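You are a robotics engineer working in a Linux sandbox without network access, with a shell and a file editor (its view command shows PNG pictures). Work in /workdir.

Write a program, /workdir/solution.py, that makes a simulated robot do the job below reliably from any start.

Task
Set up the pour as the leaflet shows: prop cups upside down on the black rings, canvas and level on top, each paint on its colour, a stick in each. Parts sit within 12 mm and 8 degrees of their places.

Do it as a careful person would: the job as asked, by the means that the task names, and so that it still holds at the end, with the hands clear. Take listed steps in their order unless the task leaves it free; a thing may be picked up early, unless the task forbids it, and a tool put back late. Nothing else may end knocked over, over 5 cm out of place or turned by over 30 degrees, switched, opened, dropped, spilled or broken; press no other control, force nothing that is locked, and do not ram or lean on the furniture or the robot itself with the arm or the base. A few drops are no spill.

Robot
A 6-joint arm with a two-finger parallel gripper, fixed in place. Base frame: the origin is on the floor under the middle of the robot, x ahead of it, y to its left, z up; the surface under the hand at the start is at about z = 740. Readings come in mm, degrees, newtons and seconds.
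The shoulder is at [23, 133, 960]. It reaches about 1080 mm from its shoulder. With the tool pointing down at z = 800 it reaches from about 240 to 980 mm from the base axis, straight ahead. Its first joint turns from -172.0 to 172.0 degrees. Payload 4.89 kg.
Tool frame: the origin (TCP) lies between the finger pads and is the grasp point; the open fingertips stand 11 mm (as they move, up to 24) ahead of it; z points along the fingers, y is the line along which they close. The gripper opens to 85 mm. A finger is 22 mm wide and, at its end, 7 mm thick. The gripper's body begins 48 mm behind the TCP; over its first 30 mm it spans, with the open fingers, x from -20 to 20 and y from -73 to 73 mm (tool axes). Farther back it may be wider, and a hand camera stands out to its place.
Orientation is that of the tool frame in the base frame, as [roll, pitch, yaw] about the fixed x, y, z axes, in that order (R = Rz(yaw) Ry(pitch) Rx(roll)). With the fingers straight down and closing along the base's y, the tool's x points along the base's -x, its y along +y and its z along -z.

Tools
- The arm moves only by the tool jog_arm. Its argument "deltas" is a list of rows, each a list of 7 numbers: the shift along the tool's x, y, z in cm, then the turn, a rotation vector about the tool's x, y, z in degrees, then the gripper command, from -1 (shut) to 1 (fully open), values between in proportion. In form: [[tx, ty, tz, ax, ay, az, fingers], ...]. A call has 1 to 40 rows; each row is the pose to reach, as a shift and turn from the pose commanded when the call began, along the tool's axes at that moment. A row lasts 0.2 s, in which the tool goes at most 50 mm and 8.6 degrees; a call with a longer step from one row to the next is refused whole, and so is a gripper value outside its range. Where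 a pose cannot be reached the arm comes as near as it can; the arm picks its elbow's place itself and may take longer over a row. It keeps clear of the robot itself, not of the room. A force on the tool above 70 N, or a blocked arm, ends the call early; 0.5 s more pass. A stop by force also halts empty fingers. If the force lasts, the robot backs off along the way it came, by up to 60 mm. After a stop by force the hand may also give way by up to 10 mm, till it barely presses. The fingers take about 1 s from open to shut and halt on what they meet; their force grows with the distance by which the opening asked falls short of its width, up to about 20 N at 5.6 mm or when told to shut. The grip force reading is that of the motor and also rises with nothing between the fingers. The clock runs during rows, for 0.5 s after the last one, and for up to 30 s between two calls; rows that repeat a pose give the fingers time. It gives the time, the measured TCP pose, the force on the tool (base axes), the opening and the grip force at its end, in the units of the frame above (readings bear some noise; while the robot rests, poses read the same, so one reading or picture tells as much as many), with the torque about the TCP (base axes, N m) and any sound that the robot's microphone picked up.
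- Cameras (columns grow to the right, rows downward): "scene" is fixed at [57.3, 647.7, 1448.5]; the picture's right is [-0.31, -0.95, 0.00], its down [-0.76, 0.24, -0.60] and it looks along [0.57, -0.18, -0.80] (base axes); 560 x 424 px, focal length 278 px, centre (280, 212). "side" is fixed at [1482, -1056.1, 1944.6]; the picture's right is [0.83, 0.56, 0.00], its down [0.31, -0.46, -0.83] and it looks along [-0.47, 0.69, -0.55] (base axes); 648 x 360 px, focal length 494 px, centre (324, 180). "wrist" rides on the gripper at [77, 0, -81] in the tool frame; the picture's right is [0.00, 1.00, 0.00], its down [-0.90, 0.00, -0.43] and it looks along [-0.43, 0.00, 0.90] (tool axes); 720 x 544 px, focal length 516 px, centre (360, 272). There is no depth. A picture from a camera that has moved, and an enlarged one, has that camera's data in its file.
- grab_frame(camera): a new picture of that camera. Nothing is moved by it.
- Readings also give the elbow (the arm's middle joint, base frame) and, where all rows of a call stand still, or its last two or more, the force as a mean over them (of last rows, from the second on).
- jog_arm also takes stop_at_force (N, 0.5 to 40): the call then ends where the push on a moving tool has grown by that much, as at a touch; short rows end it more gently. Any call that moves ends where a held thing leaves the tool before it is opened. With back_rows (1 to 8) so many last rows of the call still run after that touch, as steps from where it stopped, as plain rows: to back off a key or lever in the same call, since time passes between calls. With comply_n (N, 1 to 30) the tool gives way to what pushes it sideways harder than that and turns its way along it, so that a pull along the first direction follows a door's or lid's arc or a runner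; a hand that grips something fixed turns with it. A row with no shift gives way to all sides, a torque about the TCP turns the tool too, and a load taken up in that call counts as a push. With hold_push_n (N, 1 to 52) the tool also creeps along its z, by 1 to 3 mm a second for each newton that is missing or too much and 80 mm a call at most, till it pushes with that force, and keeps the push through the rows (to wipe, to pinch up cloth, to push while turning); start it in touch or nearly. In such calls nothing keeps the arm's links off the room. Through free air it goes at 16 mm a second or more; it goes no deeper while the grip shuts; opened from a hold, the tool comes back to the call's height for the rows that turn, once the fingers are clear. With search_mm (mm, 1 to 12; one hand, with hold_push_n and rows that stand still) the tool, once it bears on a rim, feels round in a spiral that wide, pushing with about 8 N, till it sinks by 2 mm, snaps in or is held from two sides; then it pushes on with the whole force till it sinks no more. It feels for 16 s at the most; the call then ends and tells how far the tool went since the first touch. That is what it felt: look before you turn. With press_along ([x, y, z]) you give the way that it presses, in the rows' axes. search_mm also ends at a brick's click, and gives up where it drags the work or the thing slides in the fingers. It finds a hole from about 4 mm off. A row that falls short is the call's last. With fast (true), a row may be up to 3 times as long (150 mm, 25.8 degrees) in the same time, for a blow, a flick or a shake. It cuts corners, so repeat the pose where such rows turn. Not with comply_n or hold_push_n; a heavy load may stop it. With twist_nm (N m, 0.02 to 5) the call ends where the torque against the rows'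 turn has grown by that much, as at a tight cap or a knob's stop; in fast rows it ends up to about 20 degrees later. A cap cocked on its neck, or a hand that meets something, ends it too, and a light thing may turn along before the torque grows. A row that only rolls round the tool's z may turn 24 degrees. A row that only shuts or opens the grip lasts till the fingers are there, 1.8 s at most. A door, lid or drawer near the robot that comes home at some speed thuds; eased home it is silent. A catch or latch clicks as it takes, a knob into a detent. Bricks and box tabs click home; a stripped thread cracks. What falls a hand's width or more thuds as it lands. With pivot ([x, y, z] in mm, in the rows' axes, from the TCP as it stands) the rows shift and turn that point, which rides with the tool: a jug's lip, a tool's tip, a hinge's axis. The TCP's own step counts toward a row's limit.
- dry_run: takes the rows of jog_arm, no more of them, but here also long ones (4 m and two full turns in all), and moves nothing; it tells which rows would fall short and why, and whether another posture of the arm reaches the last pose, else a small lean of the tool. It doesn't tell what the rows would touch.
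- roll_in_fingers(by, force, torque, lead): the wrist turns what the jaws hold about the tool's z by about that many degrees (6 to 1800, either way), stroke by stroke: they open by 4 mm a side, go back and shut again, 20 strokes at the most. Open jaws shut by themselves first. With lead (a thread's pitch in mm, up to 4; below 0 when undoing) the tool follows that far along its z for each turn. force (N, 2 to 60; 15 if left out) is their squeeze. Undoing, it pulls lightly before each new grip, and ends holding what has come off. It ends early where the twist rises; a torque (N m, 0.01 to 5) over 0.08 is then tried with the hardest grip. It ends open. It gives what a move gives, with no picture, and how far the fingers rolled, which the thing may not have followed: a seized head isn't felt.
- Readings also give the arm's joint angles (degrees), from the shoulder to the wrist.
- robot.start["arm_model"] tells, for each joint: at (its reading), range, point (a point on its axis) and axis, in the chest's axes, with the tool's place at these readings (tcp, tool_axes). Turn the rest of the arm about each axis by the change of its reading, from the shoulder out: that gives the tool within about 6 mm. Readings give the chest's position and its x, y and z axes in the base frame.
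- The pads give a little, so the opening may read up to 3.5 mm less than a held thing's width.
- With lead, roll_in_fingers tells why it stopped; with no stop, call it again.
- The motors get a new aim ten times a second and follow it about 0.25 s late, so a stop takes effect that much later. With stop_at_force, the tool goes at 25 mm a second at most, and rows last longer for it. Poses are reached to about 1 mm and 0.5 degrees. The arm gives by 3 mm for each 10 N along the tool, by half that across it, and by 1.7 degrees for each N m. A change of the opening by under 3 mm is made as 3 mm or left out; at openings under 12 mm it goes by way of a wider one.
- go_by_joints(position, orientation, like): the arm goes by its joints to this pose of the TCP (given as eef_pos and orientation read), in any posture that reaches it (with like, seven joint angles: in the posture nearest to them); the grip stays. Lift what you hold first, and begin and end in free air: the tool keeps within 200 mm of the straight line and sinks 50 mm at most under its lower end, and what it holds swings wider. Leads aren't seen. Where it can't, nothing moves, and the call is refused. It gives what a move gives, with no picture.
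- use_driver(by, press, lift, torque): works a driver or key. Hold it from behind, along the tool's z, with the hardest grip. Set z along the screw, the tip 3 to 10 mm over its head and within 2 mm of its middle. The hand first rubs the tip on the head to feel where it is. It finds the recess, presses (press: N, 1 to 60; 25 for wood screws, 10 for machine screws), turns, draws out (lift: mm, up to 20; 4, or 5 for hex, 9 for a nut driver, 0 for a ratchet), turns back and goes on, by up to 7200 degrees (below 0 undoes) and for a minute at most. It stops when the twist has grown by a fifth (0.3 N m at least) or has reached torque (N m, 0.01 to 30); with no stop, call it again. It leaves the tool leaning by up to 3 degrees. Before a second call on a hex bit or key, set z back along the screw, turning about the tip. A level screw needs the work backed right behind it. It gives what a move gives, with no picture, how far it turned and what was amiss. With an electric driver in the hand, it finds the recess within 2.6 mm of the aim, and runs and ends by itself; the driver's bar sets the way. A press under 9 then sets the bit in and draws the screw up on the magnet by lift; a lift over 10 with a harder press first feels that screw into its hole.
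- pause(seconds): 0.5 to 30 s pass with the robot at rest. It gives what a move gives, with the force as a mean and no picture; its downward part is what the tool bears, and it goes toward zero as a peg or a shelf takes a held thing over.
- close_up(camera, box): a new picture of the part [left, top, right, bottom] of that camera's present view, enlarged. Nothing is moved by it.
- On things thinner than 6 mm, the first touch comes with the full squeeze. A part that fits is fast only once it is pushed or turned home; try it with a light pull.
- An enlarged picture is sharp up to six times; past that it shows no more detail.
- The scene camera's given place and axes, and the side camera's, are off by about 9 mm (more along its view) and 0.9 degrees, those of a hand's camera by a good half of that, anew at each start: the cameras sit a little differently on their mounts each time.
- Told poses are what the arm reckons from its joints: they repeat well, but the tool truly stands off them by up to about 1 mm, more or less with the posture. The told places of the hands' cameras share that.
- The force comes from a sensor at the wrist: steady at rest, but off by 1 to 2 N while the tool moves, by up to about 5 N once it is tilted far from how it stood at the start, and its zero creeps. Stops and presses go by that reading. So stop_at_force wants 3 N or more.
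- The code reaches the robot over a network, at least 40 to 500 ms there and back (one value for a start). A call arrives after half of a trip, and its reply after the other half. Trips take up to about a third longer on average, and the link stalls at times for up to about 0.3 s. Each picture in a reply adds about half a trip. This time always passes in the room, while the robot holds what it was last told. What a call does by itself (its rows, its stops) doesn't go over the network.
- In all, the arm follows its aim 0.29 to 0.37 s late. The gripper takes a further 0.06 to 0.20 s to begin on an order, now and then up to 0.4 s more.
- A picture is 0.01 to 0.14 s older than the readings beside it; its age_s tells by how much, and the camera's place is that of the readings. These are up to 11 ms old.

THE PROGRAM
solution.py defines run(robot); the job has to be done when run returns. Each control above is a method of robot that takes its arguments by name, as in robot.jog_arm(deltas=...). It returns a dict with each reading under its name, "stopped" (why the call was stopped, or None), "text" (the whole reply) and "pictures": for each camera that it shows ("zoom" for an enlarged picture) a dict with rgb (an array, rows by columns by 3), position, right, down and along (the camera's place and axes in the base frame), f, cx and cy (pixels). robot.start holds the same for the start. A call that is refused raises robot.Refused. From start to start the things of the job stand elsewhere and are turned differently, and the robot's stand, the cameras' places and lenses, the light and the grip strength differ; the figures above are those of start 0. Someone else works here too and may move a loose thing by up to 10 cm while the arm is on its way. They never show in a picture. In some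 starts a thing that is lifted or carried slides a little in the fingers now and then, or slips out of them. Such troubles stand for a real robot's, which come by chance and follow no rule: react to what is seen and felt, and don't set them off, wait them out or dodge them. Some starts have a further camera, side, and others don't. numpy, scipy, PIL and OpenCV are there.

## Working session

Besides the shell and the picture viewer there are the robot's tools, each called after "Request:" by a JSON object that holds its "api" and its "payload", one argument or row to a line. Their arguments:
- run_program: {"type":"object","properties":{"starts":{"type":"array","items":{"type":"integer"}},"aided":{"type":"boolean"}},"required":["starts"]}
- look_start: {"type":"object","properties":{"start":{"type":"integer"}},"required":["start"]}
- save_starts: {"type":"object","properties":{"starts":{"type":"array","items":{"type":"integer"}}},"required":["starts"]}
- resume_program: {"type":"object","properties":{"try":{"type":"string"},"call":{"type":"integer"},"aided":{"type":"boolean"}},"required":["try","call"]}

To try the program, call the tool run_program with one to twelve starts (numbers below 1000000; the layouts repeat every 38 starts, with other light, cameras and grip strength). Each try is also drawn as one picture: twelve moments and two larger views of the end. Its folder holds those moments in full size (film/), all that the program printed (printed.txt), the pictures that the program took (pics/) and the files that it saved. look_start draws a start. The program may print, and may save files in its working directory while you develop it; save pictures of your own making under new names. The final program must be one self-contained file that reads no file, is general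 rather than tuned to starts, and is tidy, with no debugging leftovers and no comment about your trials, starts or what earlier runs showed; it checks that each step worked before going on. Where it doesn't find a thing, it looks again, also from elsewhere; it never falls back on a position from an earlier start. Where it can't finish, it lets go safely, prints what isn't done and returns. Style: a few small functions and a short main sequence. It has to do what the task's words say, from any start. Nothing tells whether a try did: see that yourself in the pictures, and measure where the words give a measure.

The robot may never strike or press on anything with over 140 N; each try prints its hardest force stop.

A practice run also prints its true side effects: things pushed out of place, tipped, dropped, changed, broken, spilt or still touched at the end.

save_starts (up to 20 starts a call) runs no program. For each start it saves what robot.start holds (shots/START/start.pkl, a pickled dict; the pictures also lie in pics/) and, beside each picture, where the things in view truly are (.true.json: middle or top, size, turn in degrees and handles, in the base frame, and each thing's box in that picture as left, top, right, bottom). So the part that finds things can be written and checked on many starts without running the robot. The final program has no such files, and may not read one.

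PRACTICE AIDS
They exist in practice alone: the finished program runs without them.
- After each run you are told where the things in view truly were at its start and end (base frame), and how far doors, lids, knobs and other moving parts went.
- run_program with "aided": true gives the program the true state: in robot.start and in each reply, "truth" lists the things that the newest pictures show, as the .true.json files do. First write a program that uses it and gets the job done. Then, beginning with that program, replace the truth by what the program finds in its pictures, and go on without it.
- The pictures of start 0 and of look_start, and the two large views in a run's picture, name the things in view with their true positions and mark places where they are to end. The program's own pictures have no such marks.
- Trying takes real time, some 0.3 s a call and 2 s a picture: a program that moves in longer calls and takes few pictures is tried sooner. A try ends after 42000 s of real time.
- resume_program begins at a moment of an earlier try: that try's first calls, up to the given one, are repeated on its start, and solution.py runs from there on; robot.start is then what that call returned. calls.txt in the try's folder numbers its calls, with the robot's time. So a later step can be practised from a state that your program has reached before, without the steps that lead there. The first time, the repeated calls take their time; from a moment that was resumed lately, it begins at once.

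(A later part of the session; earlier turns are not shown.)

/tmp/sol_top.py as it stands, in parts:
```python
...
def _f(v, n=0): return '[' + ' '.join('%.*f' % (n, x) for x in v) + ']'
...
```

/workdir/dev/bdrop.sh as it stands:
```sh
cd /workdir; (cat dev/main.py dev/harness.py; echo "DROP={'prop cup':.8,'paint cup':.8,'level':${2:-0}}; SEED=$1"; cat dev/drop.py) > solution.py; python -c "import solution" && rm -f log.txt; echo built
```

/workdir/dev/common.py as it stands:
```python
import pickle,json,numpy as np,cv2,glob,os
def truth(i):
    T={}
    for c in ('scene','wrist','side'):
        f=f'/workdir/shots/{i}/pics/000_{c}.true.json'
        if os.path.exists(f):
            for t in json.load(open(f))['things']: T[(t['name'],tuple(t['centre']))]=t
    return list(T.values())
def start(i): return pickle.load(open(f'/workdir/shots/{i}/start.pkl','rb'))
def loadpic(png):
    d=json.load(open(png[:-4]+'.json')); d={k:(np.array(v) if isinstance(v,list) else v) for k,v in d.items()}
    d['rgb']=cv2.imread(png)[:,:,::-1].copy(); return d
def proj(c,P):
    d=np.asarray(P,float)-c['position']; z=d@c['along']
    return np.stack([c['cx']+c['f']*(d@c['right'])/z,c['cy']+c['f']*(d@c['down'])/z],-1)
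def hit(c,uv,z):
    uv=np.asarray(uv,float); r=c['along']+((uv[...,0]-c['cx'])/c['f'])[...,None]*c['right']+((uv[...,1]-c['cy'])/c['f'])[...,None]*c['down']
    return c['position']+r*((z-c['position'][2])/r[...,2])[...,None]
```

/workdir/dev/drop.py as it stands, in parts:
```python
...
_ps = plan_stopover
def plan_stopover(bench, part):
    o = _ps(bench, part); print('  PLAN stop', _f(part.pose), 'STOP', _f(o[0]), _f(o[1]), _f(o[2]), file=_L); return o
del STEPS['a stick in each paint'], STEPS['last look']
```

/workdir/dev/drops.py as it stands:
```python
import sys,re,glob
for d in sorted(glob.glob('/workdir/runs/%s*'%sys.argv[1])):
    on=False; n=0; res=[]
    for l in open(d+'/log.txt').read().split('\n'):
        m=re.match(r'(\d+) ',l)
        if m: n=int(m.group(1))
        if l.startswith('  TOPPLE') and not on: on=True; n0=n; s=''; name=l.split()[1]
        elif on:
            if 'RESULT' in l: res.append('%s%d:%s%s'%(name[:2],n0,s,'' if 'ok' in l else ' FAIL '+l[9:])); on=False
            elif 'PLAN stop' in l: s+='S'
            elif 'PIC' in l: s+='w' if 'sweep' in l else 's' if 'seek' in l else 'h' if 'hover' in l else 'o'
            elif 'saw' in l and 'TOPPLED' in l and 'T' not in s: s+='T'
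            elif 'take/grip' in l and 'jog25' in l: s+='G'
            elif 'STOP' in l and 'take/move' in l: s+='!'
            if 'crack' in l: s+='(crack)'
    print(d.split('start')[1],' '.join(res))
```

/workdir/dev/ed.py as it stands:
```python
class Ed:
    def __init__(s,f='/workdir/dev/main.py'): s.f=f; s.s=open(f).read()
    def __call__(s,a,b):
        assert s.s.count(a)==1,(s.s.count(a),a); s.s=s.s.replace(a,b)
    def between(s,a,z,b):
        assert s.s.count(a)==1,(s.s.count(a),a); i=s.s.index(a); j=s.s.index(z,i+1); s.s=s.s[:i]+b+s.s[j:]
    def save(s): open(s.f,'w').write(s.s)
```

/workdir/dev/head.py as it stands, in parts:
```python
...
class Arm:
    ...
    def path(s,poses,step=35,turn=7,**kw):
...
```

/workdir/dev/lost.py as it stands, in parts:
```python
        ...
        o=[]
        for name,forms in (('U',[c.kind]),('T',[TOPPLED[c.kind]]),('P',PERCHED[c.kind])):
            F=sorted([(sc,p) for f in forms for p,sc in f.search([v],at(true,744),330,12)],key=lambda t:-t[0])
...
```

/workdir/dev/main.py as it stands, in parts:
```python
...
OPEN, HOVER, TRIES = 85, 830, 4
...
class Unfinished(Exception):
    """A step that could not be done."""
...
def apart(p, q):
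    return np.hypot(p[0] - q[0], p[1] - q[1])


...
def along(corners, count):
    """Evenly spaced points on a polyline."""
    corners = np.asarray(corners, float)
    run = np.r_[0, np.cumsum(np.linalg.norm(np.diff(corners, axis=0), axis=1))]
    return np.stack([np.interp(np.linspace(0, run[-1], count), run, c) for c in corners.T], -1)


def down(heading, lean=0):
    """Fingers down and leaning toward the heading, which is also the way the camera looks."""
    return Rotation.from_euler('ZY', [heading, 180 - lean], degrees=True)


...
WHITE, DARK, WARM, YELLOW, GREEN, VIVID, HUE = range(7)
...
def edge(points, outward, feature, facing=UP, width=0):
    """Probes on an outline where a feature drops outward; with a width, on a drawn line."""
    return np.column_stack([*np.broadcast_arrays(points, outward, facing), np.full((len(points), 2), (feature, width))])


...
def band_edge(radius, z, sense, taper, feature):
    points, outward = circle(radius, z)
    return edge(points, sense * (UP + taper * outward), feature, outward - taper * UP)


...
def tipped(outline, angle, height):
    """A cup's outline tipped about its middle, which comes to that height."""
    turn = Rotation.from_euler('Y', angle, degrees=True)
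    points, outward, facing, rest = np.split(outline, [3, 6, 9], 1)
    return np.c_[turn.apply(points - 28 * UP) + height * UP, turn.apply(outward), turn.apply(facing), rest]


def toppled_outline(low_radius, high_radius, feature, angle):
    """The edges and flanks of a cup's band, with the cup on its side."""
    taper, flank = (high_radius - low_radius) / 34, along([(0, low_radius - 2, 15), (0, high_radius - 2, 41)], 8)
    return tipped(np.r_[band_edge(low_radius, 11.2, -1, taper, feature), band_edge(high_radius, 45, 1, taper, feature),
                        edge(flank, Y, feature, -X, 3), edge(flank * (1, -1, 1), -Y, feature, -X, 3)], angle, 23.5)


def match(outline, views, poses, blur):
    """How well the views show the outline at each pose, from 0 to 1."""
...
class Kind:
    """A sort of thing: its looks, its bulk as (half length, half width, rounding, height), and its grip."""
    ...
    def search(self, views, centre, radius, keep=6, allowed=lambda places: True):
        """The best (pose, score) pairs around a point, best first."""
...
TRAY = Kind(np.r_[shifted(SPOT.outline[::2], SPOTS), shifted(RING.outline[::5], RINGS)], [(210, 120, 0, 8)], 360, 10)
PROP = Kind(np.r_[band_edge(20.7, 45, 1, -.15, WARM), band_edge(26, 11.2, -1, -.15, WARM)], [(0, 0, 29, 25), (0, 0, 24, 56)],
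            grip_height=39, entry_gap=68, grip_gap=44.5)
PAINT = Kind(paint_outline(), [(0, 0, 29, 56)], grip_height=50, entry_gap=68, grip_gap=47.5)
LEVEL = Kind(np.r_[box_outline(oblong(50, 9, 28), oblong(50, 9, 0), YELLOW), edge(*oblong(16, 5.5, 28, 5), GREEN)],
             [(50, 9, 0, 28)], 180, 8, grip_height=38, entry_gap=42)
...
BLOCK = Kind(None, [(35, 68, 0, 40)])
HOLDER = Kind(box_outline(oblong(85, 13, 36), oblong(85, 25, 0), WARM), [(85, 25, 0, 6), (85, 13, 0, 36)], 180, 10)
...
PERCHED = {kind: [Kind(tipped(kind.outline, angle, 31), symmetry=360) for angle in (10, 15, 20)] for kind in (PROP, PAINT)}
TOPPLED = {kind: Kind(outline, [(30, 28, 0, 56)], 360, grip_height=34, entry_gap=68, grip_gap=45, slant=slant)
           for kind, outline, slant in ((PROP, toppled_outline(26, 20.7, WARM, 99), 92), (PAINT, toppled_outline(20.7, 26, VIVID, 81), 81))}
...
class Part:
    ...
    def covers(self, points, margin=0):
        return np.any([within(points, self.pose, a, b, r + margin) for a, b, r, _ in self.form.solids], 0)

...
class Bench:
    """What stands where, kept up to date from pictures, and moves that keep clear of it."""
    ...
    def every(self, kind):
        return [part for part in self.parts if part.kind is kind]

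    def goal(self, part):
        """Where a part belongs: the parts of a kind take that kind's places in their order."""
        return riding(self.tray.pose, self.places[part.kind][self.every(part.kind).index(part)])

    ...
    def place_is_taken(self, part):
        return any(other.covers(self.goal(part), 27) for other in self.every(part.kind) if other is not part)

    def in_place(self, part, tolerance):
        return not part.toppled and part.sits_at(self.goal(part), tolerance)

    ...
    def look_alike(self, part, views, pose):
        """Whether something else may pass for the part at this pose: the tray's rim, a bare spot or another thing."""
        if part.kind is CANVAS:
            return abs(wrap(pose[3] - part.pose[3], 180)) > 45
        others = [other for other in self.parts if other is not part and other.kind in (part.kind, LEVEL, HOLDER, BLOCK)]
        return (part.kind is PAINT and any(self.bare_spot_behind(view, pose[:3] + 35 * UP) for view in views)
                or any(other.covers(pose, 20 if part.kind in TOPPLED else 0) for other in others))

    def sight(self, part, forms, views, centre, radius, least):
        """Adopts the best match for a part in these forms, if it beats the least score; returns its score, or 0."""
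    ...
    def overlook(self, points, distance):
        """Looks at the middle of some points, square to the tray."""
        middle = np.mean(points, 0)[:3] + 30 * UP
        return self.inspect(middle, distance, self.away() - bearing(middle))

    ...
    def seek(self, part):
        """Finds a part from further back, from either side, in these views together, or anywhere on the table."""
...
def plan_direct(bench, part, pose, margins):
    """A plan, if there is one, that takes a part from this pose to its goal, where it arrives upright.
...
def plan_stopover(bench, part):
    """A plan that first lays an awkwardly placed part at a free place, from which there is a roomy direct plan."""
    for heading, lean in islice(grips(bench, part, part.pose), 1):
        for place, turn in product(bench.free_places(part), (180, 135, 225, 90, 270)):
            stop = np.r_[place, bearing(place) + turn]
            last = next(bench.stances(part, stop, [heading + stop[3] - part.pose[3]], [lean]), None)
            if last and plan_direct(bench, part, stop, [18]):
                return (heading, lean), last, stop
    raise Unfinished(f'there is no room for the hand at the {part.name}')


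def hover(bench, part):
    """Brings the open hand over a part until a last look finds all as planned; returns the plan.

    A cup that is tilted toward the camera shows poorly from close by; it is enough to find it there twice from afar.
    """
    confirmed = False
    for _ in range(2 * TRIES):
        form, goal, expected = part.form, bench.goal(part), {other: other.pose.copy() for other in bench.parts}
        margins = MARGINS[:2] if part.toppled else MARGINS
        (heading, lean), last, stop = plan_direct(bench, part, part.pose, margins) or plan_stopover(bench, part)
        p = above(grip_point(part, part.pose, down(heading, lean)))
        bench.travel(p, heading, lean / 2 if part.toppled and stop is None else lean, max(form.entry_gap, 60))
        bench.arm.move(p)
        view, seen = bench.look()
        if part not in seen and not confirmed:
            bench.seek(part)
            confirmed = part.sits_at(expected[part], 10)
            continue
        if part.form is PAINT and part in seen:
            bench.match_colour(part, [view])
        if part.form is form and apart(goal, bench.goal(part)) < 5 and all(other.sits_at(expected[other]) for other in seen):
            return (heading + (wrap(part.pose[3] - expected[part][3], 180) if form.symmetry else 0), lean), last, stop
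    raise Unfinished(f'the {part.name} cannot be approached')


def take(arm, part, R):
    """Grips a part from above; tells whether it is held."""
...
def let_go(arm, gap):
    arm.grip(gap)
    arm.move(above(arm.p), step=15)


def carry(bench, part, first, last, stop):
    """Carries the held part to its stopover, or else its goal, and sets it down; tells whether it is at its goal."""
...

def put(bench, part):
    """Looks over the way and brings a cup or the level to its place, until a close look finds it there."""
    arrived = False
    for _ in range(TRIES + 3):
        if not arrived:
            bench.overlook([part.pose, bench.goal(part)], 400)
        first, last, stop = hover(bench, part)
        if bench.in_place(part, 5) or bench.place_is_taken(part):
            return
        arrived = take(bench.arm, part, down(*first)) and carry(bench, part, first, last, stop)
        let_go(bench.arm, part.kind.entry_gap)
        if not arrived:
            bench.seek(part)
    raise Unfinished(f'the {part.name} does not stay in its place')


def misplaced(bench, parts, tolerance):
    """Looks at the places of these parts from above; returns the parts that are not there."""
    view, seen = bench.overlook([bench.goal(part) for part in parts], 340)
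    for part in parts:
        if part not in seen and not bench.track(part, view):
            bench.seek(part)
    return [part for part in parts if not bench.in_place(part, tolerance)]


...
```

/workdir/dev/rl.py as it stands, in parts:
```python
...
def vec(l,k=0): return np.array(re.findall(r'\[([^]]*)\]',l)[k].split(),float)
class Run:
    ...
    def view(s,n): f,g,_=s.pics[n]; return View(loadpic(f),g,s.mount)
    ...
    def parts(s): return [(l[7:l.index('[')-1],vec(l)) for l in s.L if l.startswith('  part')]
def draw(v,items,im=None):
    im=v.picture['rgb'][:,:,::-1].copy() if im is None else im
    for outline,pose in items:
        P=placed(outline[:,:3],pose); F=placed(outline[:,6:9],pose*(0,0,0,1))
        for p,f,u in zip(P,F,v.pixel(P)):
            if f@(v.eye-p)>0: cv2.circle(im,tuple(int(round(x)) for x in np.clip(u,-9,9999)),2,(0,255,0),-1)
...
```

```bash
cd /workdir/dev && cat > /tmp/e.py <<'E'
import sys; sys.path.insert(0,'/workdir/dev')
from ed import Ed
rep=Ed()
rep.between('def toppled_outline(','def match(','''def toppled_outlines(low_radius, high_radius, feature, angle):
    """The edges and flanks of a cup's band, with the cup on its side: flat, or with either end on the tray's lip."""
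    taper, flank = (high_radius - low_radius) / 34, along([(0, low_radius - 2, 15), (0, high_radius - 2, 41)], 8)
    band = np.r_[band_edge(low_radius, 11.2, -1, taper, feature), band_edge(high_radius, 45, 1, taper, feature),
                 edge(flank, Y, feature, -X, 3), edge(flank * (1, -1, 1), -Y, feature, -X, 3)]
    return [tipped(band, angle + tilt, height) for tilt, height in ((0, 23.5), (-20, 30), (20, 30))]


''')
rep.between('TOPPLED = {','FALLEN =','''TOPPLED = {kind: [Kind(outline, [(30, 28, 0, 56)], 360, grip_height=34, entry_gap=68, grip_gap=45, slant=slant)
                  for outline in toppled_outlines(*band)]
           for kind, band, slant in ((PROP, (26, 20.7, WARM, 99), 92), (PAINT, (20.7, 26, VIVID, 81), 81))}
''')
rep("return TOPPLED[self.kind] if self.toppled","return TOPPLED[self.kind][0] if self.toppled")
rep("self.sight(part, [TOPPLED[part.kind]], views","self.sight(part, TOPPLED[part.kind], views")
rep("""        forms = [TOPPLED[part.kind], *PERCHED[part.kind]]
""","""        forms = TOPPLED[part.kind] + PERCHED[part.kind]
""")
rep.save()
E
python /tmp/e.py && sed -i 's/\[TOPPLED\[c.kind\]\]/TOPPLED[c.kind]/' lost.py && cat > fp.py <<'E'
# false matches of the toppled forms in aided runs
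from rl import *
import sys
def truths(r):
    T={}; cur=None
    for l in r.L:
        if ' PIC ' in l: cur=T.setdefault(int(l.split()[0]),[])
        elif l.startswith('      truth'): cur.append((l[12:l.index('[')-1],vec(l),float(l.split(']')[1].split()[0])))
    return T
for name in sys.argv[1:]:
    r=Run(name); T=truths(r); tray=[p for n,p in r.parts() if n=='tray'][0]
    for n in list(r.pics)[8::3]:
        v=r.view(n); b=Bench.__new__(Bench); b.tray=Part('tray',TRAY,tray); b.parts=[b.tray]
        for nm,p,y in T[n]:
            k=PROP if 'prop' in nm else PAINT if 'banded' in nm else LEVEL if 'level' in nm else HOLDER if 'holder' in nm else BLOCK if 'block' in nm else None
            if k: b.parts.append(Part(nm,k,np.r_[p[:2],740,y]))
        c=v.eye+v.axes[2]*(740-v.eye[2])/v.axes[2][2]; o=''
        for kind in (PROP,PAINT):
            me=Part('x',kind,np.r_[c,0])
            for f in TOPPLED[kind]:
                F=[(sc,p) for p,sc in f.search([v],c,200,8) if not b.look_alike(me,[v],p)]
                o+=' %.2f'%(F[0][0] if F else 0)
            o+=' |'
        print(name,n,o,flush=True)
E
export OMP_NUM_THREADS=1; (python fp.py 050_start179 050_start184 > /tmp/a.txt & python fp.py 050_start192 > /tmp/b.txt; wait); cat /tmp/a.txt /tmp/b.txt
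```

```text
050_start179 20  0.00 0.00 0.00 | 0.08 0.13 0.09 |
050_start179 32  0.00 0.32 0.00 | 0.00 0.00 0.00 |
050_start179 52  0.39 0.39 0.41 | 0.06 0.09 0.06 |
050_start179 73  0.00 0.00 0.00 | 0.11 0.15 0.10 |
050_start179 92  0.00 0.00 0.00 | 0.06 0.07 0.09 |
050_start179 100  0.00 0.00 0.00 | 0.10 0.09 0.09 |
050_start179 122  0.00 0.00 0.00 | 0.05 0.06 0.04 |
050_start179 128  0.00 0.00 0.00 | 0.04 0.06 0.11 |
050_start179 134  0.00 0.00 0.00 | 0.07 0.13 0.10 |
050_start179 140  0.26 0.17 0.28 | 0.00 0.00 0.00 |
050_start184 20  0.00 0.00 0.00 | 0.07 0.07 0.07 |
050_start184 32  0.00 0.00 0.00 | 0.01 0.01 0.01 |
050_start184 52  0.38 0.33 0.38 | 0.00 0.00 0.00 |
050_start184 73  0.00 0.00 0.00 | 0.13 0.15 0.11 |
050_start184 93  0.34 0.35 0.33 | 0.05 0.09 0.07 |
050_start184 111  0.00 0.00 0.00 | 0.06 0.05 0.05 |
050_start184 132  0.00 0.00 0.00 | 0.05 0.05 0.06 |
050_start184 152  0.00 0.00 0.00 | 0.00 0.00 0.00 |
050_start184 173  0.00 0.00 0.00 | 0.00 0.00 0.00 |
050_start184 193  0.00 0.00 0.00 | 0.00 0.00 0.00 |
050_start184 214  0.00 0.00 0.00 | 0.00 0.00 0.00 |
050_start184 242  0.00 0.00 0.00 | 0.00 0.00 0.00 |
050_start184 262  0.34 0.38 0.30 | 0.00 0.00 0.00 |
050_start184 269  0.03 0.04 0.04 | 0.00 0.00 0.00 |
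050_start184 287  0.00 0.00 0.00 | 0.00 0.00 0.00 |
050_start184 308  0.05 0.03 0.06 | 0.00 0.00 0.00 |
050_start184 328  0.00 0.11 0.05 | 0.00 0.00 0.00 |
050_start184 349  0.03 0.03 0.03 | 0.00 0.00 0.00 |
050_start184 370  0.00 0.00 0.00 | 0.00 0.00 0.00 |
050_start184 389  0.00 0.00 0.00 | 0.00 0.00 0.00 |
050_start184 410  0.00 0.00 0.00 | 0.00 0.00 0.00 |
050_start192 20  0.00 0.00 0.00 | 0.06 0.07 0.07 |
050_start192 32  0.00 0.00 0.00 | 0.01 0.01 0.00 |
050_start192 52  0.00 0.00 0.00 | 0.10 0.15 0.11 |
050_start192 73  0.00 0.00 0.00 | 0.01 0.02 0.01 |
050_start192 93  0.00 0.00 0.00 | 0.06 0.03 0.06 |
050_start192 114  0.00 0.00 0.00 | 0.15 0.18 0.16 |
050_start192 135  0.00 0.00 0.00 | 0.18 0.15 0.15 |
050_start192 155  0.00 0.00 0.00 | 0.06 0.06 0.07 |
050_start192 173  0.20 0.00 0.00 | 0.00 0.00 0.00 |
050_start192 193  0.00 0.00 0.00 | 0.10 0.12 0.09 |
050_start192 222  0.00 0.00 0.00 | 0.16 0.18 0.17 |
050_start192 241  0.00 0.00 0.00 | 0.00 0.00 0.00 |
050_start192 261  0.00 0.00 0.00 | 0.00 0.00 0.00 |
050_start192 282  0.00 0.00 0.00 | 0.00 0.00 0.00 |
050_start192 302  0.00 0.00 0.00 | 0.00 0.00 0.00 |
050_start192 323  0.00 0.00 0.00 | 0.35 0.35 0.00 |
050_start192 344  0.00 0.00 0.00 | 0.00 0.00 0.00 |
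050_start192 364  0.00 0.00 0.00 | 0.00 0.00 0.00 |
050_start192 371  0.00 0.00 0.00 | 0.44 0.35 0.35 |
050_start192 392  0.29 0.29 0.33 | 0.00 0.00 0.00 |
050_start192 412  0.22 0.32 0.33 | 0.00 0.00 0.00 |
```

```bash
cd /workdir && ls runs/050_start179; grep -h "SEED=" runs/050_start179/*.py 2>/dev/null; grep -h "SEED=" ~/.bash_history /tmp/bash_jobs*/*/cmd 2>/dev/null | tail -3; ls /tmp/bash_jobs*/ | tail -3
```

```text
calls.txt
film
film.png
log.txt
pics
printed.txt
solution.py
DROP={'prop cup':.8,'paint cup':.8,'level':0}; SEED=1
5c8758792b19
```

```bash
cd /workdir && bash dev/bdrop.sh 1
```

```text
built
```

Request:
{"api": "run_program", "payload": {
  "starts": [179,180,183,186,189,191],
  "aided": true
}}

```text
start 179: the program ran to its end; ended at 956 s after 392 calls; force stops 0; side effects: none; picture: runs/051_start179/film.png
truly, at the start (base frame, mm): marked pouring tray middle [552.0, 418.0, 746.0], turned -40.0 degrees; empty prop cup middle [409.0, 653.0, 768.0], turned -56.0 degrees; empty prop cup middle [338.0, 742.0, 768.0], turned -42.0 degrees; empty prop cup middle [479.0, 747.0, 768.0], turned -72.0 degrees; empty prop cup middle [583.0, 802.0, 768.0], turned -39.0 degrees; oblong blank canvas middle [279.0, 579.0, 788.0], turned -58.0 degrees; pocket level middle [575.0, 696.0, 754.0], turned -42.0 degrees; pink banded cup middle [740.0, 62.0, 768.0], turned 164.0 degrees; short stir stick middle [911.0, 306.0, 803.0], turned -70.0 degrees; blue banded cup middle [677.0, 160.0, 768.0], turned -59.0 degrees; short stir stick middle [924.0, 268.0, 803.0], turned -70.0 degrees; purple banded cup middle [855.0, 32.0, 768.0], turned 7.0 degrees; short stir stick middle [937.0, 234.0, 803.0], turned 110.0 degrees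; teal banded cup middle [783.0, 234.0, 768.0], turned -69.0 degrees; short stir stick middle [950.0, 196.0, 803.0], turned 110.0 degrees; canvas rest block middle [279.0, 579.0, 760.0], turned -58.0 degrees
truly, at the end (base frame, mm): marked pouring tray middle [553.0, 417.0, 746.0], turned -40.0 degrees; empty prop cup middle [387.0, 481.0, 772.0], turned -20.0 degrees; empty prop cup middle [460.0, 569.0, 772.0], turned -136.0 degrees; empty prop cup middle [515.0, 374.0, 772.0], turned -150.0 degrees; empty prop cup middle [588.0, 461.0, 772.0], turned -25.0 degrees; oblong blank canvas middle [490.0, 473.0, 809.0], turned -40.0 degrees; pocket level middle [487.0, 470.0, 831.0], turned 140.0 degrees; pink banded cup middle [651.0, 402.0, 772.0], turned 174.0 degrees; short stir stick middle [911.0, 306.0, 803.0], turned -70.0 degrees; blue banded cup middle [691.0, 318.0, 767.0], turned -117.0 degrees; short stir stick middle [924.0, 268.0, 803.0], turned -70.0 degrees; purple banded cup middle [585.0, 323.0, 772.0], turned 35.0 degrees; short stir stick middle [937.0, 234.0, 803.0], turned 110.0 degrees; teal banded cup middle [646.0, 271.0, 772.0], turned -103.0 degrees; short stir stick middle [950.0, 196.0, 803.0], turned 110.0 degrees
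Stopped because there is no room for the hand at the paint cup. Not done: paints on their colours.

start 180: the program ran to its end; ended at 1097 s after 372 calls; force stops 0; side effects: none; picture: runs/051_start180/film.png
truly, at the start (base frame, mm): marked pouring tray middle [564.0, 409.0, 746.0], turned 137.0 degrees; empty prop cup middle [406.0, 671.0, 768.0], turned -39.0 degrees; empty prop cup middle [318.0, 718.0, 768.0], turned -42.0 degrees; empty prop cup middle [607.0, 768.0, 768.0], turned -20.0 degrees; empty prop cup middle [455.0, 783.0, 768.0], turned -80.0 degrees; oblong blank canvas middle [271.0, 565.0, 788.0], turned -49.0 degrees; pocket level middle [752.0, 492.0, 754.0], turned -51.0 degrees; pink banded cup middle [811.0, 109.0, 768.0], turned -14.0 degrees; blue banded cup middle [724.0, 149.0, 768.0], turned 121.0 degrees; purple banded cup middle [897.0, 59.0, 768.0], turned 148.0 degrees; teal banded cup middle [978.0, 126.0, 768.0], turned 26.0 degrees; stick holder middle [894.0, 271.0, 758.0], turned -43.0 degrees
truly, at the end (base frame, mm): marked pouring tray middle [564.0, 409.0, 746.0], turned 137.0 degrees; empty prop cup middle [528.0, 367.0, 772.0], turned -177.0 degrees; empty prop cup middle [604.0, 449.0, 772.0], turned -63.0 degrees; empty prop cup middle [726.0, 336.0, 772.0], turned -42.0 degrees; empty prop cup middle [648.0, 253.0, 772.0], turned -82.0 degrees; oblong blank canvas middle [629.0, 351.0, 809.0], turned -43.0 degrees; pocket level middle [627.0, 351.0, 831.0], turned 137.0 degrees; pink banded cup middle [468.0, 430.0, 772.0], turned 64.0 degrees; blue banded cup middle [409.0, 483.0, 772.0], turned 107.0 degrees; purple banded cup middle [538.0, 505.0, 772.0], turned 89.0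 degrees; teal banded cup middle [479.0, 558.0, 772.0], turned 109.0 degrees; canvas rest block middle [271.0, 565.0, 760.0], turned -49.0 degrees
The pour is set up.

start 183: the program ran to its end; ended at 1122 s after 471 calls; force stops 0; side effects: none; picture: runs/051_start183/film.png
truly, at the start (base frame, mm): marked pouring tray middle [483.0, 556.0, 746.0], turned -55.0 degrees; empty prop cup middle [290.0, 765.0, 768.0], turned -47.0 degrees; empty prop cup middle [203.0, 851.0, 768.0], turned -43.0 degrees; empty prop cup middle [337.0, 822.0, 768.0], turned -47.0 degrees; empty prop cup middle [282.0, 921.0, 768.0], turned -23.0 degrees; oblong blank canvas middle [181.0, 678.0, 788.0], turned -40.0 degrees; pocket level middle [815.0, 540.0, 754.0], turned 113.0 degrees; pink banded cup middle [678.0, 286.0, 768.0], turned -58.0 degrees; short stir stick middle [717.0, 395.0, 803.0], turned -50.0 degrees; blue banded cup middle [592.0, 220.0, 768.0], turned 51.0 degrees; short stir stick middle [742.0, 364.0, 803.0], turned -50.0 degrees; purple banded cup middle [709.0, 141.0, 768.0], turned -85.0 degrees; short stir stick middle [766.0, 336.0, 803.0], turned 130.0 degrees; teal banded cup middle [915.0, 447.0, 768.0], turned -123.0 degrees; short stir stick middle [792.0, 305.0, 803.0], turned 130.0 degrees; canvas rest block middle [181.0, 678.0, 760.0], turned -40.0 degrees
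truly, at the end (base frame, mm): marked pouring tray middle [483.0, 556.0, 746.0], turned -55.0 degrees; empty prop cup middle [432.0, 726.0, 772.0], turned -94.0 degrees; empty prop cup middle [339.0, 660.0, 772.0], turned -53.0 degrees; empty prop cup middle [434.0, 524.0, 772.0], turned -34.0 degrees; empty prop cup middle [529.0, 590.0, 772.0], turned -147.0 degrees; oblong blank canvas middle [435.0, 627.0, 809.0], turned -54.0 degrees; pocket level middle [435.0, 625.0, 831.0], turned 125.0 degrees; pink banded cup middle [574.0, 516.0, 772.0], turned -34.0 degrees; short stir stick middle [717.0, 395.0, 803.0], turned -50.0 degrees; blue banded cup middle [621.0, 450.0, 772.0], turned 146.0 degrees; short stir stick middle [742.0, 364.0, 803.0], turned -50.0 degrees; purple banded cup middle [490.0, 458.0, 772.0], turned -135.0 degrees; short stir stick middle [766.0, 336.0, 803.0], turned 130.0 degrees; teal banded cup middle [536.0, 391.0, 772.0], turned -83.0 degrees; short stir stick middle [792.0, 305.0, 803.0], turned 130.0 degrees; stick holder middle [754.0, 350.0, 758.0], turned -50.0 degrees
The pour is set up.

start 186: the program ran to its end; ended at 1157 s after 431 calls; force stops 0; side effects: none; picture: runs/051_start186/film.png
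truly, at the start (base frame, mm): marked pouring tray middle [485.0, 518.0, 746.0], turned -46.0 degrees; empty prop cup middle [512.0, 791.0, 768.0], turned -46.0 degrees; empty prop cup middle [280.0, 870.0, 768.0], turned -52.0 degrees; empty prop cup middle [588.0, 821.0, 768.0], turned -44.0 degrees; empty prop cup middle [413.0, 826.0, 768.0], turned -44.0 degrees; oblong blank canvas middle [235.0, 681.0, 788.0], turned -67.0 degrees; pocket level middle [643.0, 629.0, 754.0], turned -149.0 degrees; pink banded cup middle [645.0, 248.0, 768.0], turned -67.0 degrees; short stir stick middle [693.0, 349.0, 803.0], turned -47.0 degrees; blue banded cup middle [873.0, 463.0, 768.0], turned 140.0 degrees; short stir stick middle [720.0, 320.0, 803.0], turned -47.0 degrees; purple banded cup middle [881.0, 346.0, 768.0], turned -63.0 degrees; teal banded cup middle [747.0, 116.0, 768.0], turned -167.0 degrees
truly, at the end (base frame, mm): marked pouring tray middle [485.0, 518.0, 746.0], turned -46.0 degrees; empty prop cup middle [444.0, 479.0, 772.0], turned -60.0 degrees; empty prop cup middle [329.0, 601.0, 772.0], turned 9.0 degrees; empty prop cup middle [527.0, 559.0, 772.0], turned -55.0 degrees; empty prop cup middle [412.0, 678.0, 772.0], turned -44.0 degrees; oblong blank canvas middle [429.0, 576.0, 809.0], turned -46.0 degrees; pocket level middle [428.0, 579.0, 831.0], turned -46.0 degrees; pink banded cup middle [581.0, 492.0, 772.0], turned -109.0 degrees; short stir stick middle [693.0, 349.0, 803.0], turned -46.0 degrees; blue banded cup middle [638.0, 434.0, 772.0], turned 92.0 degrees; short stir stick middle [720.0, 320.0, 803.0], turned -48.0 degrees; purple banded cup middle [507.0, 421.0, 772.0], turned -41.0 degrees; short stir stick middle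 [745.0, 293.0, 803.0], turned 131.0 degrees; teal banded cup middle [562.0, 362.0, 772.0], turned 179.0 degrees; short stir stick middle [773.0, 264.0, 803.0], turned 133.0 degrees; stick holder middle [733.0, 306.0, 758.0], turned -47.0 degrees
The pour is set up.

start 189: the program ran to its end; ended at 992 s after 397 calls; force stops 0; side effects: none; picture: runs/051_start189/film.png
truly, at the start (base frame, mm): marked pouring tray middle [491.0, 446.0, 746.0], turned -44.0 degrees; empty prop cup middle [308.0, 662.0, 768.0], turned -53.0 degrees; empty prop cup middle [254.0, 740.0, 768.0], turned -26.0 degrees; empty prop cup middle [384.0, 740.0, 768.0], turned -51.0 degrees; empty prop cup middle [350.0, 839.0, 768.0], turned -35.0 degrees; oblong blank canvas middle [186.0, 587.0, 788.0], turned -39.0 degrees; pocket level middle [728.0, 239.0, 754.0], turned -51.0 degrees; pink banded cup middle [518.0, 164.0, 768.0], turned 134.0 degrees; short stir stick middle [777.0, 292.0, 803.0], turned -49.0 degrees; blue banded cup middle [849.0, 438.0, 768.0], turned -48.0 degrees; short stir stick middle [803.0, 262.0, 803.0], turned -49.0 degrees; purple banded cup middle [942.0, 119.0, 768.0], turned -76.0 degrees; short stir stick middle [827.0, 234.0, 803.0], turned 131.0 degrees; teal banded cup middle [784.0, 28.0, 768.0], turned -66.0 degrees; short stir stick middle [854.0, 204.0, 803.0], turned 131.0 degrees; canvas rest block middle [186.0, 587.0, 760.0], turned -39.0 degrees
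truly, at the end (base frame, mm): marked pouring tray middle [491.0, 446.0, 746.0], turned -44.0 degrees; empty prop cup middle [331.0, 522.0, 772.0], turned -45.0 degrees; empty prop cup middle [411.0, 604.0, 772.0], turned -43.0 degrees; empty prop cup middle [452.0, 406.0, 772.0], turned -60.0 degrees; empty prop cup middle [530.0, 488.0, 772.0], turned -51.0 degrees; oblong blank canvas middle [433.0, 505.0, 809.0], turned -43.0 degrees; pocket level middle [430.0, 506.0, 831.0], turned 136.0 degrees; pink banded cup middle [587.0, 425.0, 772.0], turned -145.0 degrees; short stir stick middle [777.0, 292.0, 803.0], turned -49.0 degrees; blue banded cup middle [647.0, 368.0, 772.0], turned -69.0 degrees; short stir stick middle [803.0, 262.0, 803.0], turned -49.0 degrees; purple banded cup middle [516.0, 351.0, 772.0], turned -122.0 degrees; short stir stick middle [827.0, 234.0, 803.0], turned 131.0 degrees; teal banded cup middle [575.0, 295.0, 772.0], turned -108.0 degrees; short stir stick middle [854.0, 204.0, 803.0], turned 131.0 degrees; stick holder middle [815.0, 248.0, 758.0], turned -49.0 degrees
The pour is set up.

start 191: the program ran to its end; ended at 934 s after 406 calls; force stops 0; side effects: none; picture: runs/051_start191/film.png
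truly, at the start (base frame, mm): marked pouring tray middle [469.0, 551.0, 746.0], turned -51.0 degrees; empty prop cup middle [509.0, 799.0, 768.0], turned -35.0 degrees; empty prop cup middle [252.0, 894.0, 768.0], turned -35.0 degrees; empty prop cup middle [335.0, 822.0, 768.0], turned -37.0 degrees; empty prop cup middle [330.0, 962.0, 768.0], turned -19.0 degrees; oblong blank canvas middle [226.0, 727.0, 788.0], turned -53.0 degrees; pocket level middle [630.0, 315.0, 754.0], turned -164.0 degrees; pink banded cup middle [764.0, 281.0, 768.0], turned -15.0 degrees; short stir stick middle [780.0, 397.0, 803.0], turned -49.0 degrees; blue banded cup middle [766.0, 548.0, 768.0], turned 171.0 degrees; short stir stick middle [807.0, 367.0, 803.0], turned -49.0 degrees; purple banded cup middle [962.0, 447.0, 768.0], turned 27.0 degrees; short stir stick middle [831.0, 339.0, 803.0], turned 131.0 degrees; teal banded cup middle [776.0, 172.0, 768.0], turned -45.0 degrees; short stir stick middle [857.0, 309.0, 803.0], turned 131.0 degrees; stick holder middle [819.0, 353.0, 758.0], turned -49.0 degrees
truly, at the end (base frame, mm): marked pouring tray middle [469.0, 551.0, 746.0], turned -51.0 degrees; empty prop cup middle [423.0, 517.0, 772.0], turned -41.0 degrees; empty prop cup middle [408.0, 720.0, 772.0], turned -52.0 degrees; empty prop cup middle [318.0, 648.0, 772.0], turned 8.0 degrees; empty prop cup middle [512.0, 588.0, 772.0], turned 17.0 degrees; oblong blank canvas middle [418.0, 617.0, 809.0], turned -51.0 degrees; pocket level middle [412.0, 621.0, 831.0], turned -52.0 degrees; pink banded cup middle [561.0, 517.0, 772.0], turned 13.0 degrees; short stir stick middle [780.0, 397.0, 803.0], turned -49.0 degrees; blue banded cup middle [615.0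, 454.0, 772.0], turned 126.0 degrees; short stir stick middle [807.0, 367.0, 803.0], turned -49.0 degrees; purple banded cup middle [482.0, 453.0, 772.0], turned 38.0 degrees; short stir stick middle [831.0, 339.0, 803.0], turned 131.0 degrees; teal banded cup middle [533.0, 388.0, 772.0], turned -98.0 degrees; short stir stick middle [857.0, 309.0, 803.0], turned 131.0 degrees
The pour is set up.
```

```bash
cd /workdir && cp dev/main_v049.py solution.py && python dev/drops.py 051; grep -v "truth" runs/051_start179/log.txt | tail -45 | cut -c1-170
```

```text
179 pr38:sohGh pr79:sTohhGhhGh pr143:sTohGh pr184:ssohGh pa297:sohGh pa338:sohGh pa379:sTo FAIL there is no room for the hand at the paint cup
180 pr38:sTohGh pr102:ssohGh pa215:sTohGh pa278:sssohssswwwwwwhT!sohGh
183 pr39:sohGh pr81:sohGh pr152:ssTohGh pa294:sTohGh pa377:sTohGhhGh pa437:sohGh
186 pr38:sohGh pr102:sohGh pr143:sohGh pa234:ssohGh pa298:sToShsSh!soSh!soShsShGsohGh pa397:sohGh
189 pr86:sohGh pa197:ssTohGh pa240:sohGhhGh pa300:sToShGsohGh pa361:sohGh
191 pr59:sohGh pr100:sohGhhGh pr160:sohGh pa249:sohGh pa290:sohGh pa331:sTohGh pa372:sohGh
366 t895 jog5 put/put/hover/travel/_follow2 [651 402 834] [180 -0 -160] F [-0.8 -0.9 -0.1] g68.0/0.1  
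367 t896 jog2 put/put/hover/move/_follow2 [651 402 834] [180 -0 -160] F [-0.4 -0.6 0.0] g68.0/0.1  
368 PIC put/put/hover/look
    saw paint cup [650.7 402.3 744.0 320.3] d0.4 s0.50 
    hue 27 7 2 2 
  RESULT ok
369 t902 jog17 put/put/overlook/inspect/travel/_follow2 [633 182 1050] [180 0 -130] F [-0.3 -0.5 0.4] g85.1/0.1  
370 PIC put/put/overlook/inspect/look
    saw paint cup [584.9 321.9 744.0 320.3] d0.1 s0.53 
    saw paint cup [645.9 270.6 744.0 320.3] d0.4 s0.53 
    saw paint cup [676.8 158.6 740.0 0.0] d0.4 s0.61 
371 t907 jog13 put/put/hover/travel/_follow2 [677 157 830] [-180 -0 -167] F [-0.8 -0.6 0.7] g68.0/0.1  
372 t908 jog2 put/put/hover/move/_follow2 [677 159 830] [-180 -0 -167] F [-0.4 -0.5 0.4] g68.0/0.1  
373 PIC put/put/hover/look
    saw paint cup [676.5 158.9 740.0 0.0] d0.4 s0.56 
    hue 24 4 3 3 
374 t910 jog2 put/put/take/move/_follow2 [677 159 830] [180 0 -167] F [0.2 -0.6 0.8] g68.0/0.1  
375 t912 jog6 put/put/take/move/_follow2 [676 159 790] [180 0 -167] F [-0.6 -0.7 0.8] g68.0/0.1  
376 t919 jog25 put/put/take/grip [677 159 790] [180 0 -167] F [-1.3 -0.8 3.8] g52.0/12.1 STOP:stopped in row 25: the held thing left the tool; the commanded pose is 
377 t920 jog1 put/put/take/grip [677 160 791] [180 0 -167] F [-0.6 -0.7 3.4] g47.7/4.9  
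378 t922 pau0 put/put/take/grip [677 160 791] [180 0 -167] F [-0.3 -0.3 3.4] g47.7/5.6  
379 t923 pau0 put/put/take/grip [677 160 791] [180 0 -167] F [-0.6 -0.3 3.6] g47.7/4.6  
  TOPPLE paint cup [723 301 817] to end
380 t927 jog15 put/put/carry/carry/travel/_follow2 [712 352 816] [-180 -0 -175] F [-0.8 -1.2 0.5] g65.6/0.0  
381 t929 jog4 put/put/carry/carry/travel/_follow2 [712 352 866] [180 -0 -175] F [-0.5 -0.9 0.0] g47.7/0.0  
382 t930 pau0 put/put/carry/carry/travel/_follow2 [712 352 866] [180 -0 -175] F [-0.2 -0.9 0.3] g47.7/0.0  
383 t932 jog1 put/put/let_go/grip [712 352 866] [180 -0 -175] F [-0.4 -1.0 0.1] g67.5/0.0  
384 t933 pau0 put/put/let_go/grip [712 352 866] [180 -0 -175] F [-0.7 -0.8 0.2] g67.5/0.1  
385 t934 pau0 put/put/let_go/grip [712 352 866] [180 -0 -175] F [-0.7 -1.2 0.2] g67.5/0.0  
386 t936 jog4 put/put/let_go/move/_follow2 [711 352 906] [180 -0 -175] F [0.1 -1.3 0.0] g67.5/0.0  
387 t939 jog9 put/put/seek/inspect/travel/_follow2 [654 323 960] [180 0 -154] F [0.0 -1.3 1.0] g85.1/0.0  
388 PIC put/put/seek/inspect/look
    saw paint cup [585.4 322.7 744.0 320.3] d0.9 s0.60 
    saw paint cup [645.8 271.0 744.0 320.3] d0.4 s0.56 
    saw paint cup [650.7 402.0 744.0 320.3] d0.4 s0.57 
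    saw paint cup TOPPLED [691.2 318.0 744.0 144.0] d39.6 s0.47 JUMP
389 t946 jog10 put/put/overlook/inspect/travel/_follow2 [642 262 1054] [-180 -0 -130] F [-0.2 -0.7 0.4] g85.1/0.2  
390 PIC put/put/overlook/inspect/look
    saw paint cup [585.1 321.8 744.0 320.3] d0.9 s0.57 
    saw paint cup [646.0 270.7 744.0 320.3] d0.3 s0.62 
    saw paint cup [650.7 401.5 744.0 320.3] d0.4 s0.58 
    saw paint cup TOPPLED [691.3 318.0 744.0 143.6] d0.1 s0.50 
  RESULT there is no room for the hand at the paint cup
391 t954 jog5 withdraw/move/_follow2 [641 262 1103] [-180 -0 -130] F [0.0 -0.4 0.3] g85.1/0.1  
392 t956 jog3 withdraw/move/_follow2 [578 236 1104] [-180 -0 -130] F [-0.1 -0.8 -0.1] g85.1/0.0  
```

```bash
cd /workdir && f=runs/051_start186/log.txt; awk '/^298 /,/RESULT/' $f | grep -E "PIC|saw paint|PLAN|STOP|banded|TOPPLE|RESULT" | awk '/truth/{ if ($0 !~ /772.0\]|768.0\]/) print; next} /saw/{ if ($0 ~ /TOPPLED|JUMP/) print; next} {print}' | cut -c1-150; echo; f=runs/051_start180/log.txt; awk '/^278 /,/RESULT/' $f | grep -E "PIC|saw paint|PLAN|STOP|banded|TOPPLE|RESULT" | awk '/truth/{ if ($0 !~ /772.0\]|768.0\]/) print; next} /saw/{ if ($0 ~ /TOPPLED|JUMP/) print; next} {print}' | cut -c1-150
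```

```text
  TOPPLE paint cup [638 377 853] 
307 PIC put/put/seek/inspect/look
      truth pink banded cup [642.0 315.0 763.0] 25.0 [55.0, 54.0, 56.0]
    saw paint cup TOPPLED [641.1 315.7 740.0 299.0] d117.0 s0.63 JUMP
309 PIC put/put/overlook/inspect/look
      truth pink banded cup [642.0 315.0 763.0] 25.0 [55.0, 54.0, 56.0]
    saw paint cup TOPPLED [643.4 315.0 740.0 298.5] d2.4 s0.68 
  PLAN stop [643 315 740 298] STOP [468 40] [372 40] [633 257 740 202]
312 PIC put/put/hover/look
      truth pink banded cup [642.0 315.0 763.0] 25.0 [55.0, 54.0, 56.0]
314 PIC put/put/hover/seek/inspect/look
      truth pink banded cup [642.0 315.0 763.0] 25.0 [55.0, 54.0, 56.0]
    saw paint cup TOPPLED [641.7 314.3 740.0 299.6] d1.8 s0.52 
  PLAN stop [642 314 740 300] STOP [310 32] [167 32] [633 257 740 157]
317 PIC put/put/hover/look
      truth pink banded cup [642.0 315.0 763.0] 25.0 [55.0, 54.0, 56.0]
    saw paint cup TOPPLED [643.6 314.7 740.0 298.8] d1.9 s0.59 
319 t860 jog7 put/put/take/move/_follow2 [641 319 789] [180 32 129] F [-0.1 0.6 2.3] g68.4/0.1 STOP:stopped in row 6: the force on the tool changed by
325 PIC put/put/seek/inspect/look
      truth pink banded cup [642.0 315.0 763.0] 25.0 [55.0, 54.0, 56.0]
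    saw paint cup TOPPLED [642.0 314.4 740.0 299.5] d1.6 s0.52 
327 PIC put/put/overlook/inspect/look
      truth pink banded cup [642.0 315.0 763.0] 25.0 [55.0, 54.0, 56.0]
    saw paint cup TOPPLED [642.5 314.5 740.0 299.2] d0.5 s0.64 
  PLAN stop [643 314 740 299] STOP [309 8] [212 8] [633 257 740 202]
330 PIC put/put/hover/look
      truth pink banded cup [642.0 315.0 763.0] 25.0 [55.0, 54.0, 56.0]
    saw paint cup TOPPLED [642.9 314.9 740.0 298.2] d0.6 s0.64 
332 t895 jog7 put/put/take/move/_follow2 [643 316 830] [180 8 128] F [1.2 0.4 1.2] g68.4/0.1 STOP:stopped in row 2: the force on the tool changed by a
338 PIC put/put/seek/inspect/look
      truth pink banded cup [642.0 315.0 763.0] 25.0 [55.0, 54.0, 56.0]
    saw paint cup TOPPLED [641.8 314.4 740.0 299.9] d1.3 s0.52 
340 PIC put/put/overlook/inspect/look
      truth pink banded cup [642.0 315.0 763.0] 25.0 [55.0, 54.0, 56.0]
    saw paint cup TOPPLED [643.0 314.8 740.0 298.9] d1.3 s0.64 
  PLAN stop [643 315 740 299] STOP [469 48] [372 48] [633 257 740 202]
343 PIC put/put/hover/look
      truth pink banded cup [642.0 315.0 763.0] 25.0 [55.0, 54.0, 56.0]
345 PIC put/put/hover/seek/inspect/look
      truth pink banded cup [642.0 315.0 763.0] 25.0 [55.0, 54.0, 56.0]
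    saw paint cup TOPPLED [642.0 314.3 740.0 299.7] d1.1 s0.53 
  PLAN stop [642 314 740 300] STOP [480 48] [382 48] [633 257 740 202]
348 PIC put/put/hover/look
      truth pink banded cup [642.0 315.0 763.0] 25.0 [55.0, 54.0, 56.0]
357 t985 jog11 put/put/carry/carry/move/_follow2 [625 254 771] [180 48 -158] F [1.9 2.1 2.5] g46.7/4.6 STOP:stopped in row 11: the force on the tool c
363 PIC put/put/seek/inspect/look
      truth pink banded cup [635.0 257.0 763.0] -72.0 [55.0, 54.0, 56.0]
    saw paint cup TOPPLED [635.7 256.5 740.0 201.3] d3.1 s0.57 
365 PIC put/put/overlook/inspect/look
      truth pink banded cup [635.0 257.0 763.0] -72.0 [55.0, 54.0, 56.0]
    saw paint cup TOPPLED [635.9 256.1 740.0 200.3] d0.4 s0.60 
368 PIC put/put/hover/look
      truth pink banded cup [635.0 257.0 763.0] -72.0 [55.0, 54.0, 56.0]
    saw paint cup TOPPLED [635.4 256.8 740.0 201.0] d0.9 s0.41 
384 PIC put/put/hover/look
  RESULT ok

  TOPPLE paint cup [682 239 881] 
287 PIC put/put/seek/inspect/look
      truth pink banded cup [715.0 201.0 763.0] 23.0 [55.0, 54.0, 56.0]
289 PIC put/put/seek/inspect/look
      truth pink banded cup [715.0 201.0 763.0] 23.0 [55.0, 54.0, 56.0]
291 PIC put/put/seek/inspect/look
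      truth pink banded cup [715.0 201.0 763.0] 23.0 [55.0, 54.0, 56.0]
293 PIC put/put/overlook/inspect/look
      truth pink banded cup [715.0 201.0 763.0] 23.0 [55.0, 54.0, 56.0]
296 PIC put/put/hover/look
      truth pink banded cup [715.0 201.0 763.0] 23.0 [55.0, 54.0, 56.0]
298 PIC put/put/hover/seek/inspect/look
      truth pink banded cup [715.0 201.0 763.0] 23.0 [55.0, 54.0, 56.0]
300 PIC put/put/hover/seek/inspect/look
      truth pink banded cup [715.0 201.0 763.0] 23.0 [55.0, 54.0, 56.0]
302 PIC put/put/hover/seek/inspect/look
      truth pink banded cup [715.0 201.0 763.0] 23.0 [55.0, 54.0, 56.0]
304 PIC put/put/hover/seek/sweep
      truth pink banded cup [715.0 201.0 763.0] 23.0 [55.0, 54.0, 56.0]
306 PIC put/put/hover/seek/sweep
      truth pink banded cup [715.0 201.0 763.0] 23.0 [55.0, 54.0, 56.0]
308 PIC put/put/hover/seek/sweep
      truth pink banded cup [715.0 201.0 763.0] 23.0 [55.0, 54.0, 56.0]
310 PIC put/put/hover/seek/sweep
      truth pink banded cup [715.0 201.0 763.0] 23.0 [55.0, 54.0, 56.0]
312 PIC put/put/hover/seek/sweep
      truth pink banded cup [715.0 201.0 763.0] 23.0 [55.0, 54.0, 56.0]
314 PIC put/put/hover/seek/sweep
      truth pink banded cup [715.0 201.0 763.0] 23.0 [55.0, 54.0, 56.0]
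317 PIC put/put/hover/look
      truth pink banded cup [715.0 201.0 763.0] 23.0 [55.0, 54.0, 56.0]
    saw paint cup TOPPLED [715.1 201.6 740.0 303.9] d2.9 s0.70 
319 t973 jog7 put/put/take/move/_follow2 [717 198 773] [-180 -32 114] F [0.2 0.1 -0.4] g68.5/0.0 STOP:stopped in row 7: the force on the tool changed 
325 PIC put/put/seek/inspect/look
      truth pink banded cup [715.0 201.0 763.0] 23.0 [55.0, 54.0, 56.0]
    saw paint cup TOPPLED [714.2 201.5 740.0 304.0] d1.0 s0.56 
327 PIC put/put/overlook/inspect/look
      truth pink banded cup [715.0 201.0 763.0] 23.0 [55.0, 54.0, 56.0]
    saw paint cup TOPPLED [712.5 200.1 740.0 301.8] d2.2 s0.51 
330 PIC put/put/hover/look
      truth pink banded cup [715.0 201.0 763.0] 23.0 [55.0, 54.0, 56.0]
    saw paint cup TOPPLED [715.1 201.7 740.0 303.6] d3.1 s0.70 
339 t1026 jog11 put/put/carry/carry/move/_follow2 [460 427 774] [180 49 -156] F [-1.6 2.9 2.4] g45.6/1.7 STOP:stopped in row 11: the held thing left t
347 PIC put/put/hover/look
  RESULT ok
```

```bash
cd /workdir/dev && cp main.py main_v051.py && cat > /tmp/e.py <<'E'
import sys; sys.path.insert(0,'/workdir/dev')
from ed import Ed
rep=Ed()
rep('''    """A plan that first lays an awkwardly placed part at a free place, from which there is a roomy direct plan."""''',
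    '''    """A plan, if there is one, that lays a part at a free place, from which there is a roomy direct plan."""''')
rep('''                return (heading, lean), last, stop
    raise Unfinished(f'there is no room for the hand at the {part.name}')
''','''                return (heading, lean), last, stop
''')
rep('''def hover(bench, part):
    """Brings the open hand over a part until a last look finds all as planned; returns the plan.
''','''def hover(bench, part, aside=False):
    """Brings the open hand over a part until a last look finds all as planned; returns the plan, if there is one.
''')
rep('''        (heading, lean), last, stop = plan_direct(bench, part, part.pose, margins) or plan_stopover(bench, part)
''','''        plan = not aside and plan_direct(bench, part, part.pose, margins) or plan_stopover(bench, part)
        if not plan:
            return None
        (heading, lean), last, stop = plan
''')
rep.between('def put(bench, part):','def misplaced(','''def shift(bench, part, first, last, stop):
    """Moves a part as planned; tells whether it came to its goal, and otherwise finds where it is."""
    arrived = take(bench.arm, part, down(*first)) and carry(bench, part, first, last, stop)
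    let_go(bench.arm, part.kind.entry_gap)
    if not arrived:
        bench.seek(part)
    return arrived


def make_room(bench, part):
    """Sets aside a cup that keeps the hand from a part."""
    cups = [cup for cup in bench.every(PROP) + bench.every(PAINT) if cup.tracked and cup is not part and part.covers(cup.pose, 70)]
    for cup in sorted(cups, key=lambda cup: apart(cup.pose, part.pose)):
        plan = hover(bench, cup, aside=True)
        if plan:
            return shift(bench, cup, *plan)
    raise Unfinished(f'there is no room for the hand at the {part.name}')


def put(bench, part):
    """Looks over the way and brings a cup or the level to its place, until a close look finds it there."""
    arrived = False
    for _ in range(2 * TRIES):
        if not arrived:
            bench.overlook([part.pose, bench.goal(part)], 400)
        plan = hover(bench, part)
        if bench.in_place(part, 5) or bench.place_is_taken(part):
            return
        arrived = shift(bench, part, *plan) if plan else make_room(bench, part)
    raise Unfinished(f'the {part.name} does not stay in its place')


''')
rep.save()
rep=Ed('/workdir/dev/drop.py')
rep("o = _ps(bench, part); print('  PLAN stop', _f(part.pose), 'STOP', _f(o[0]), _f(o[1]), _f(o[2]), file=_L); return o",
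    "o = _ps(bench, part); print('  PLAN stop', _f(part.pose), *(('STOP', _f(o[0]), _f(o[1]), _f(o[2])) if o else ('NONE',)), file=_L); return o")
rep.save()
E
python /tmp/e.py && cd /workdir && bash dev/bdrop.sh 1
```

```text
built
```

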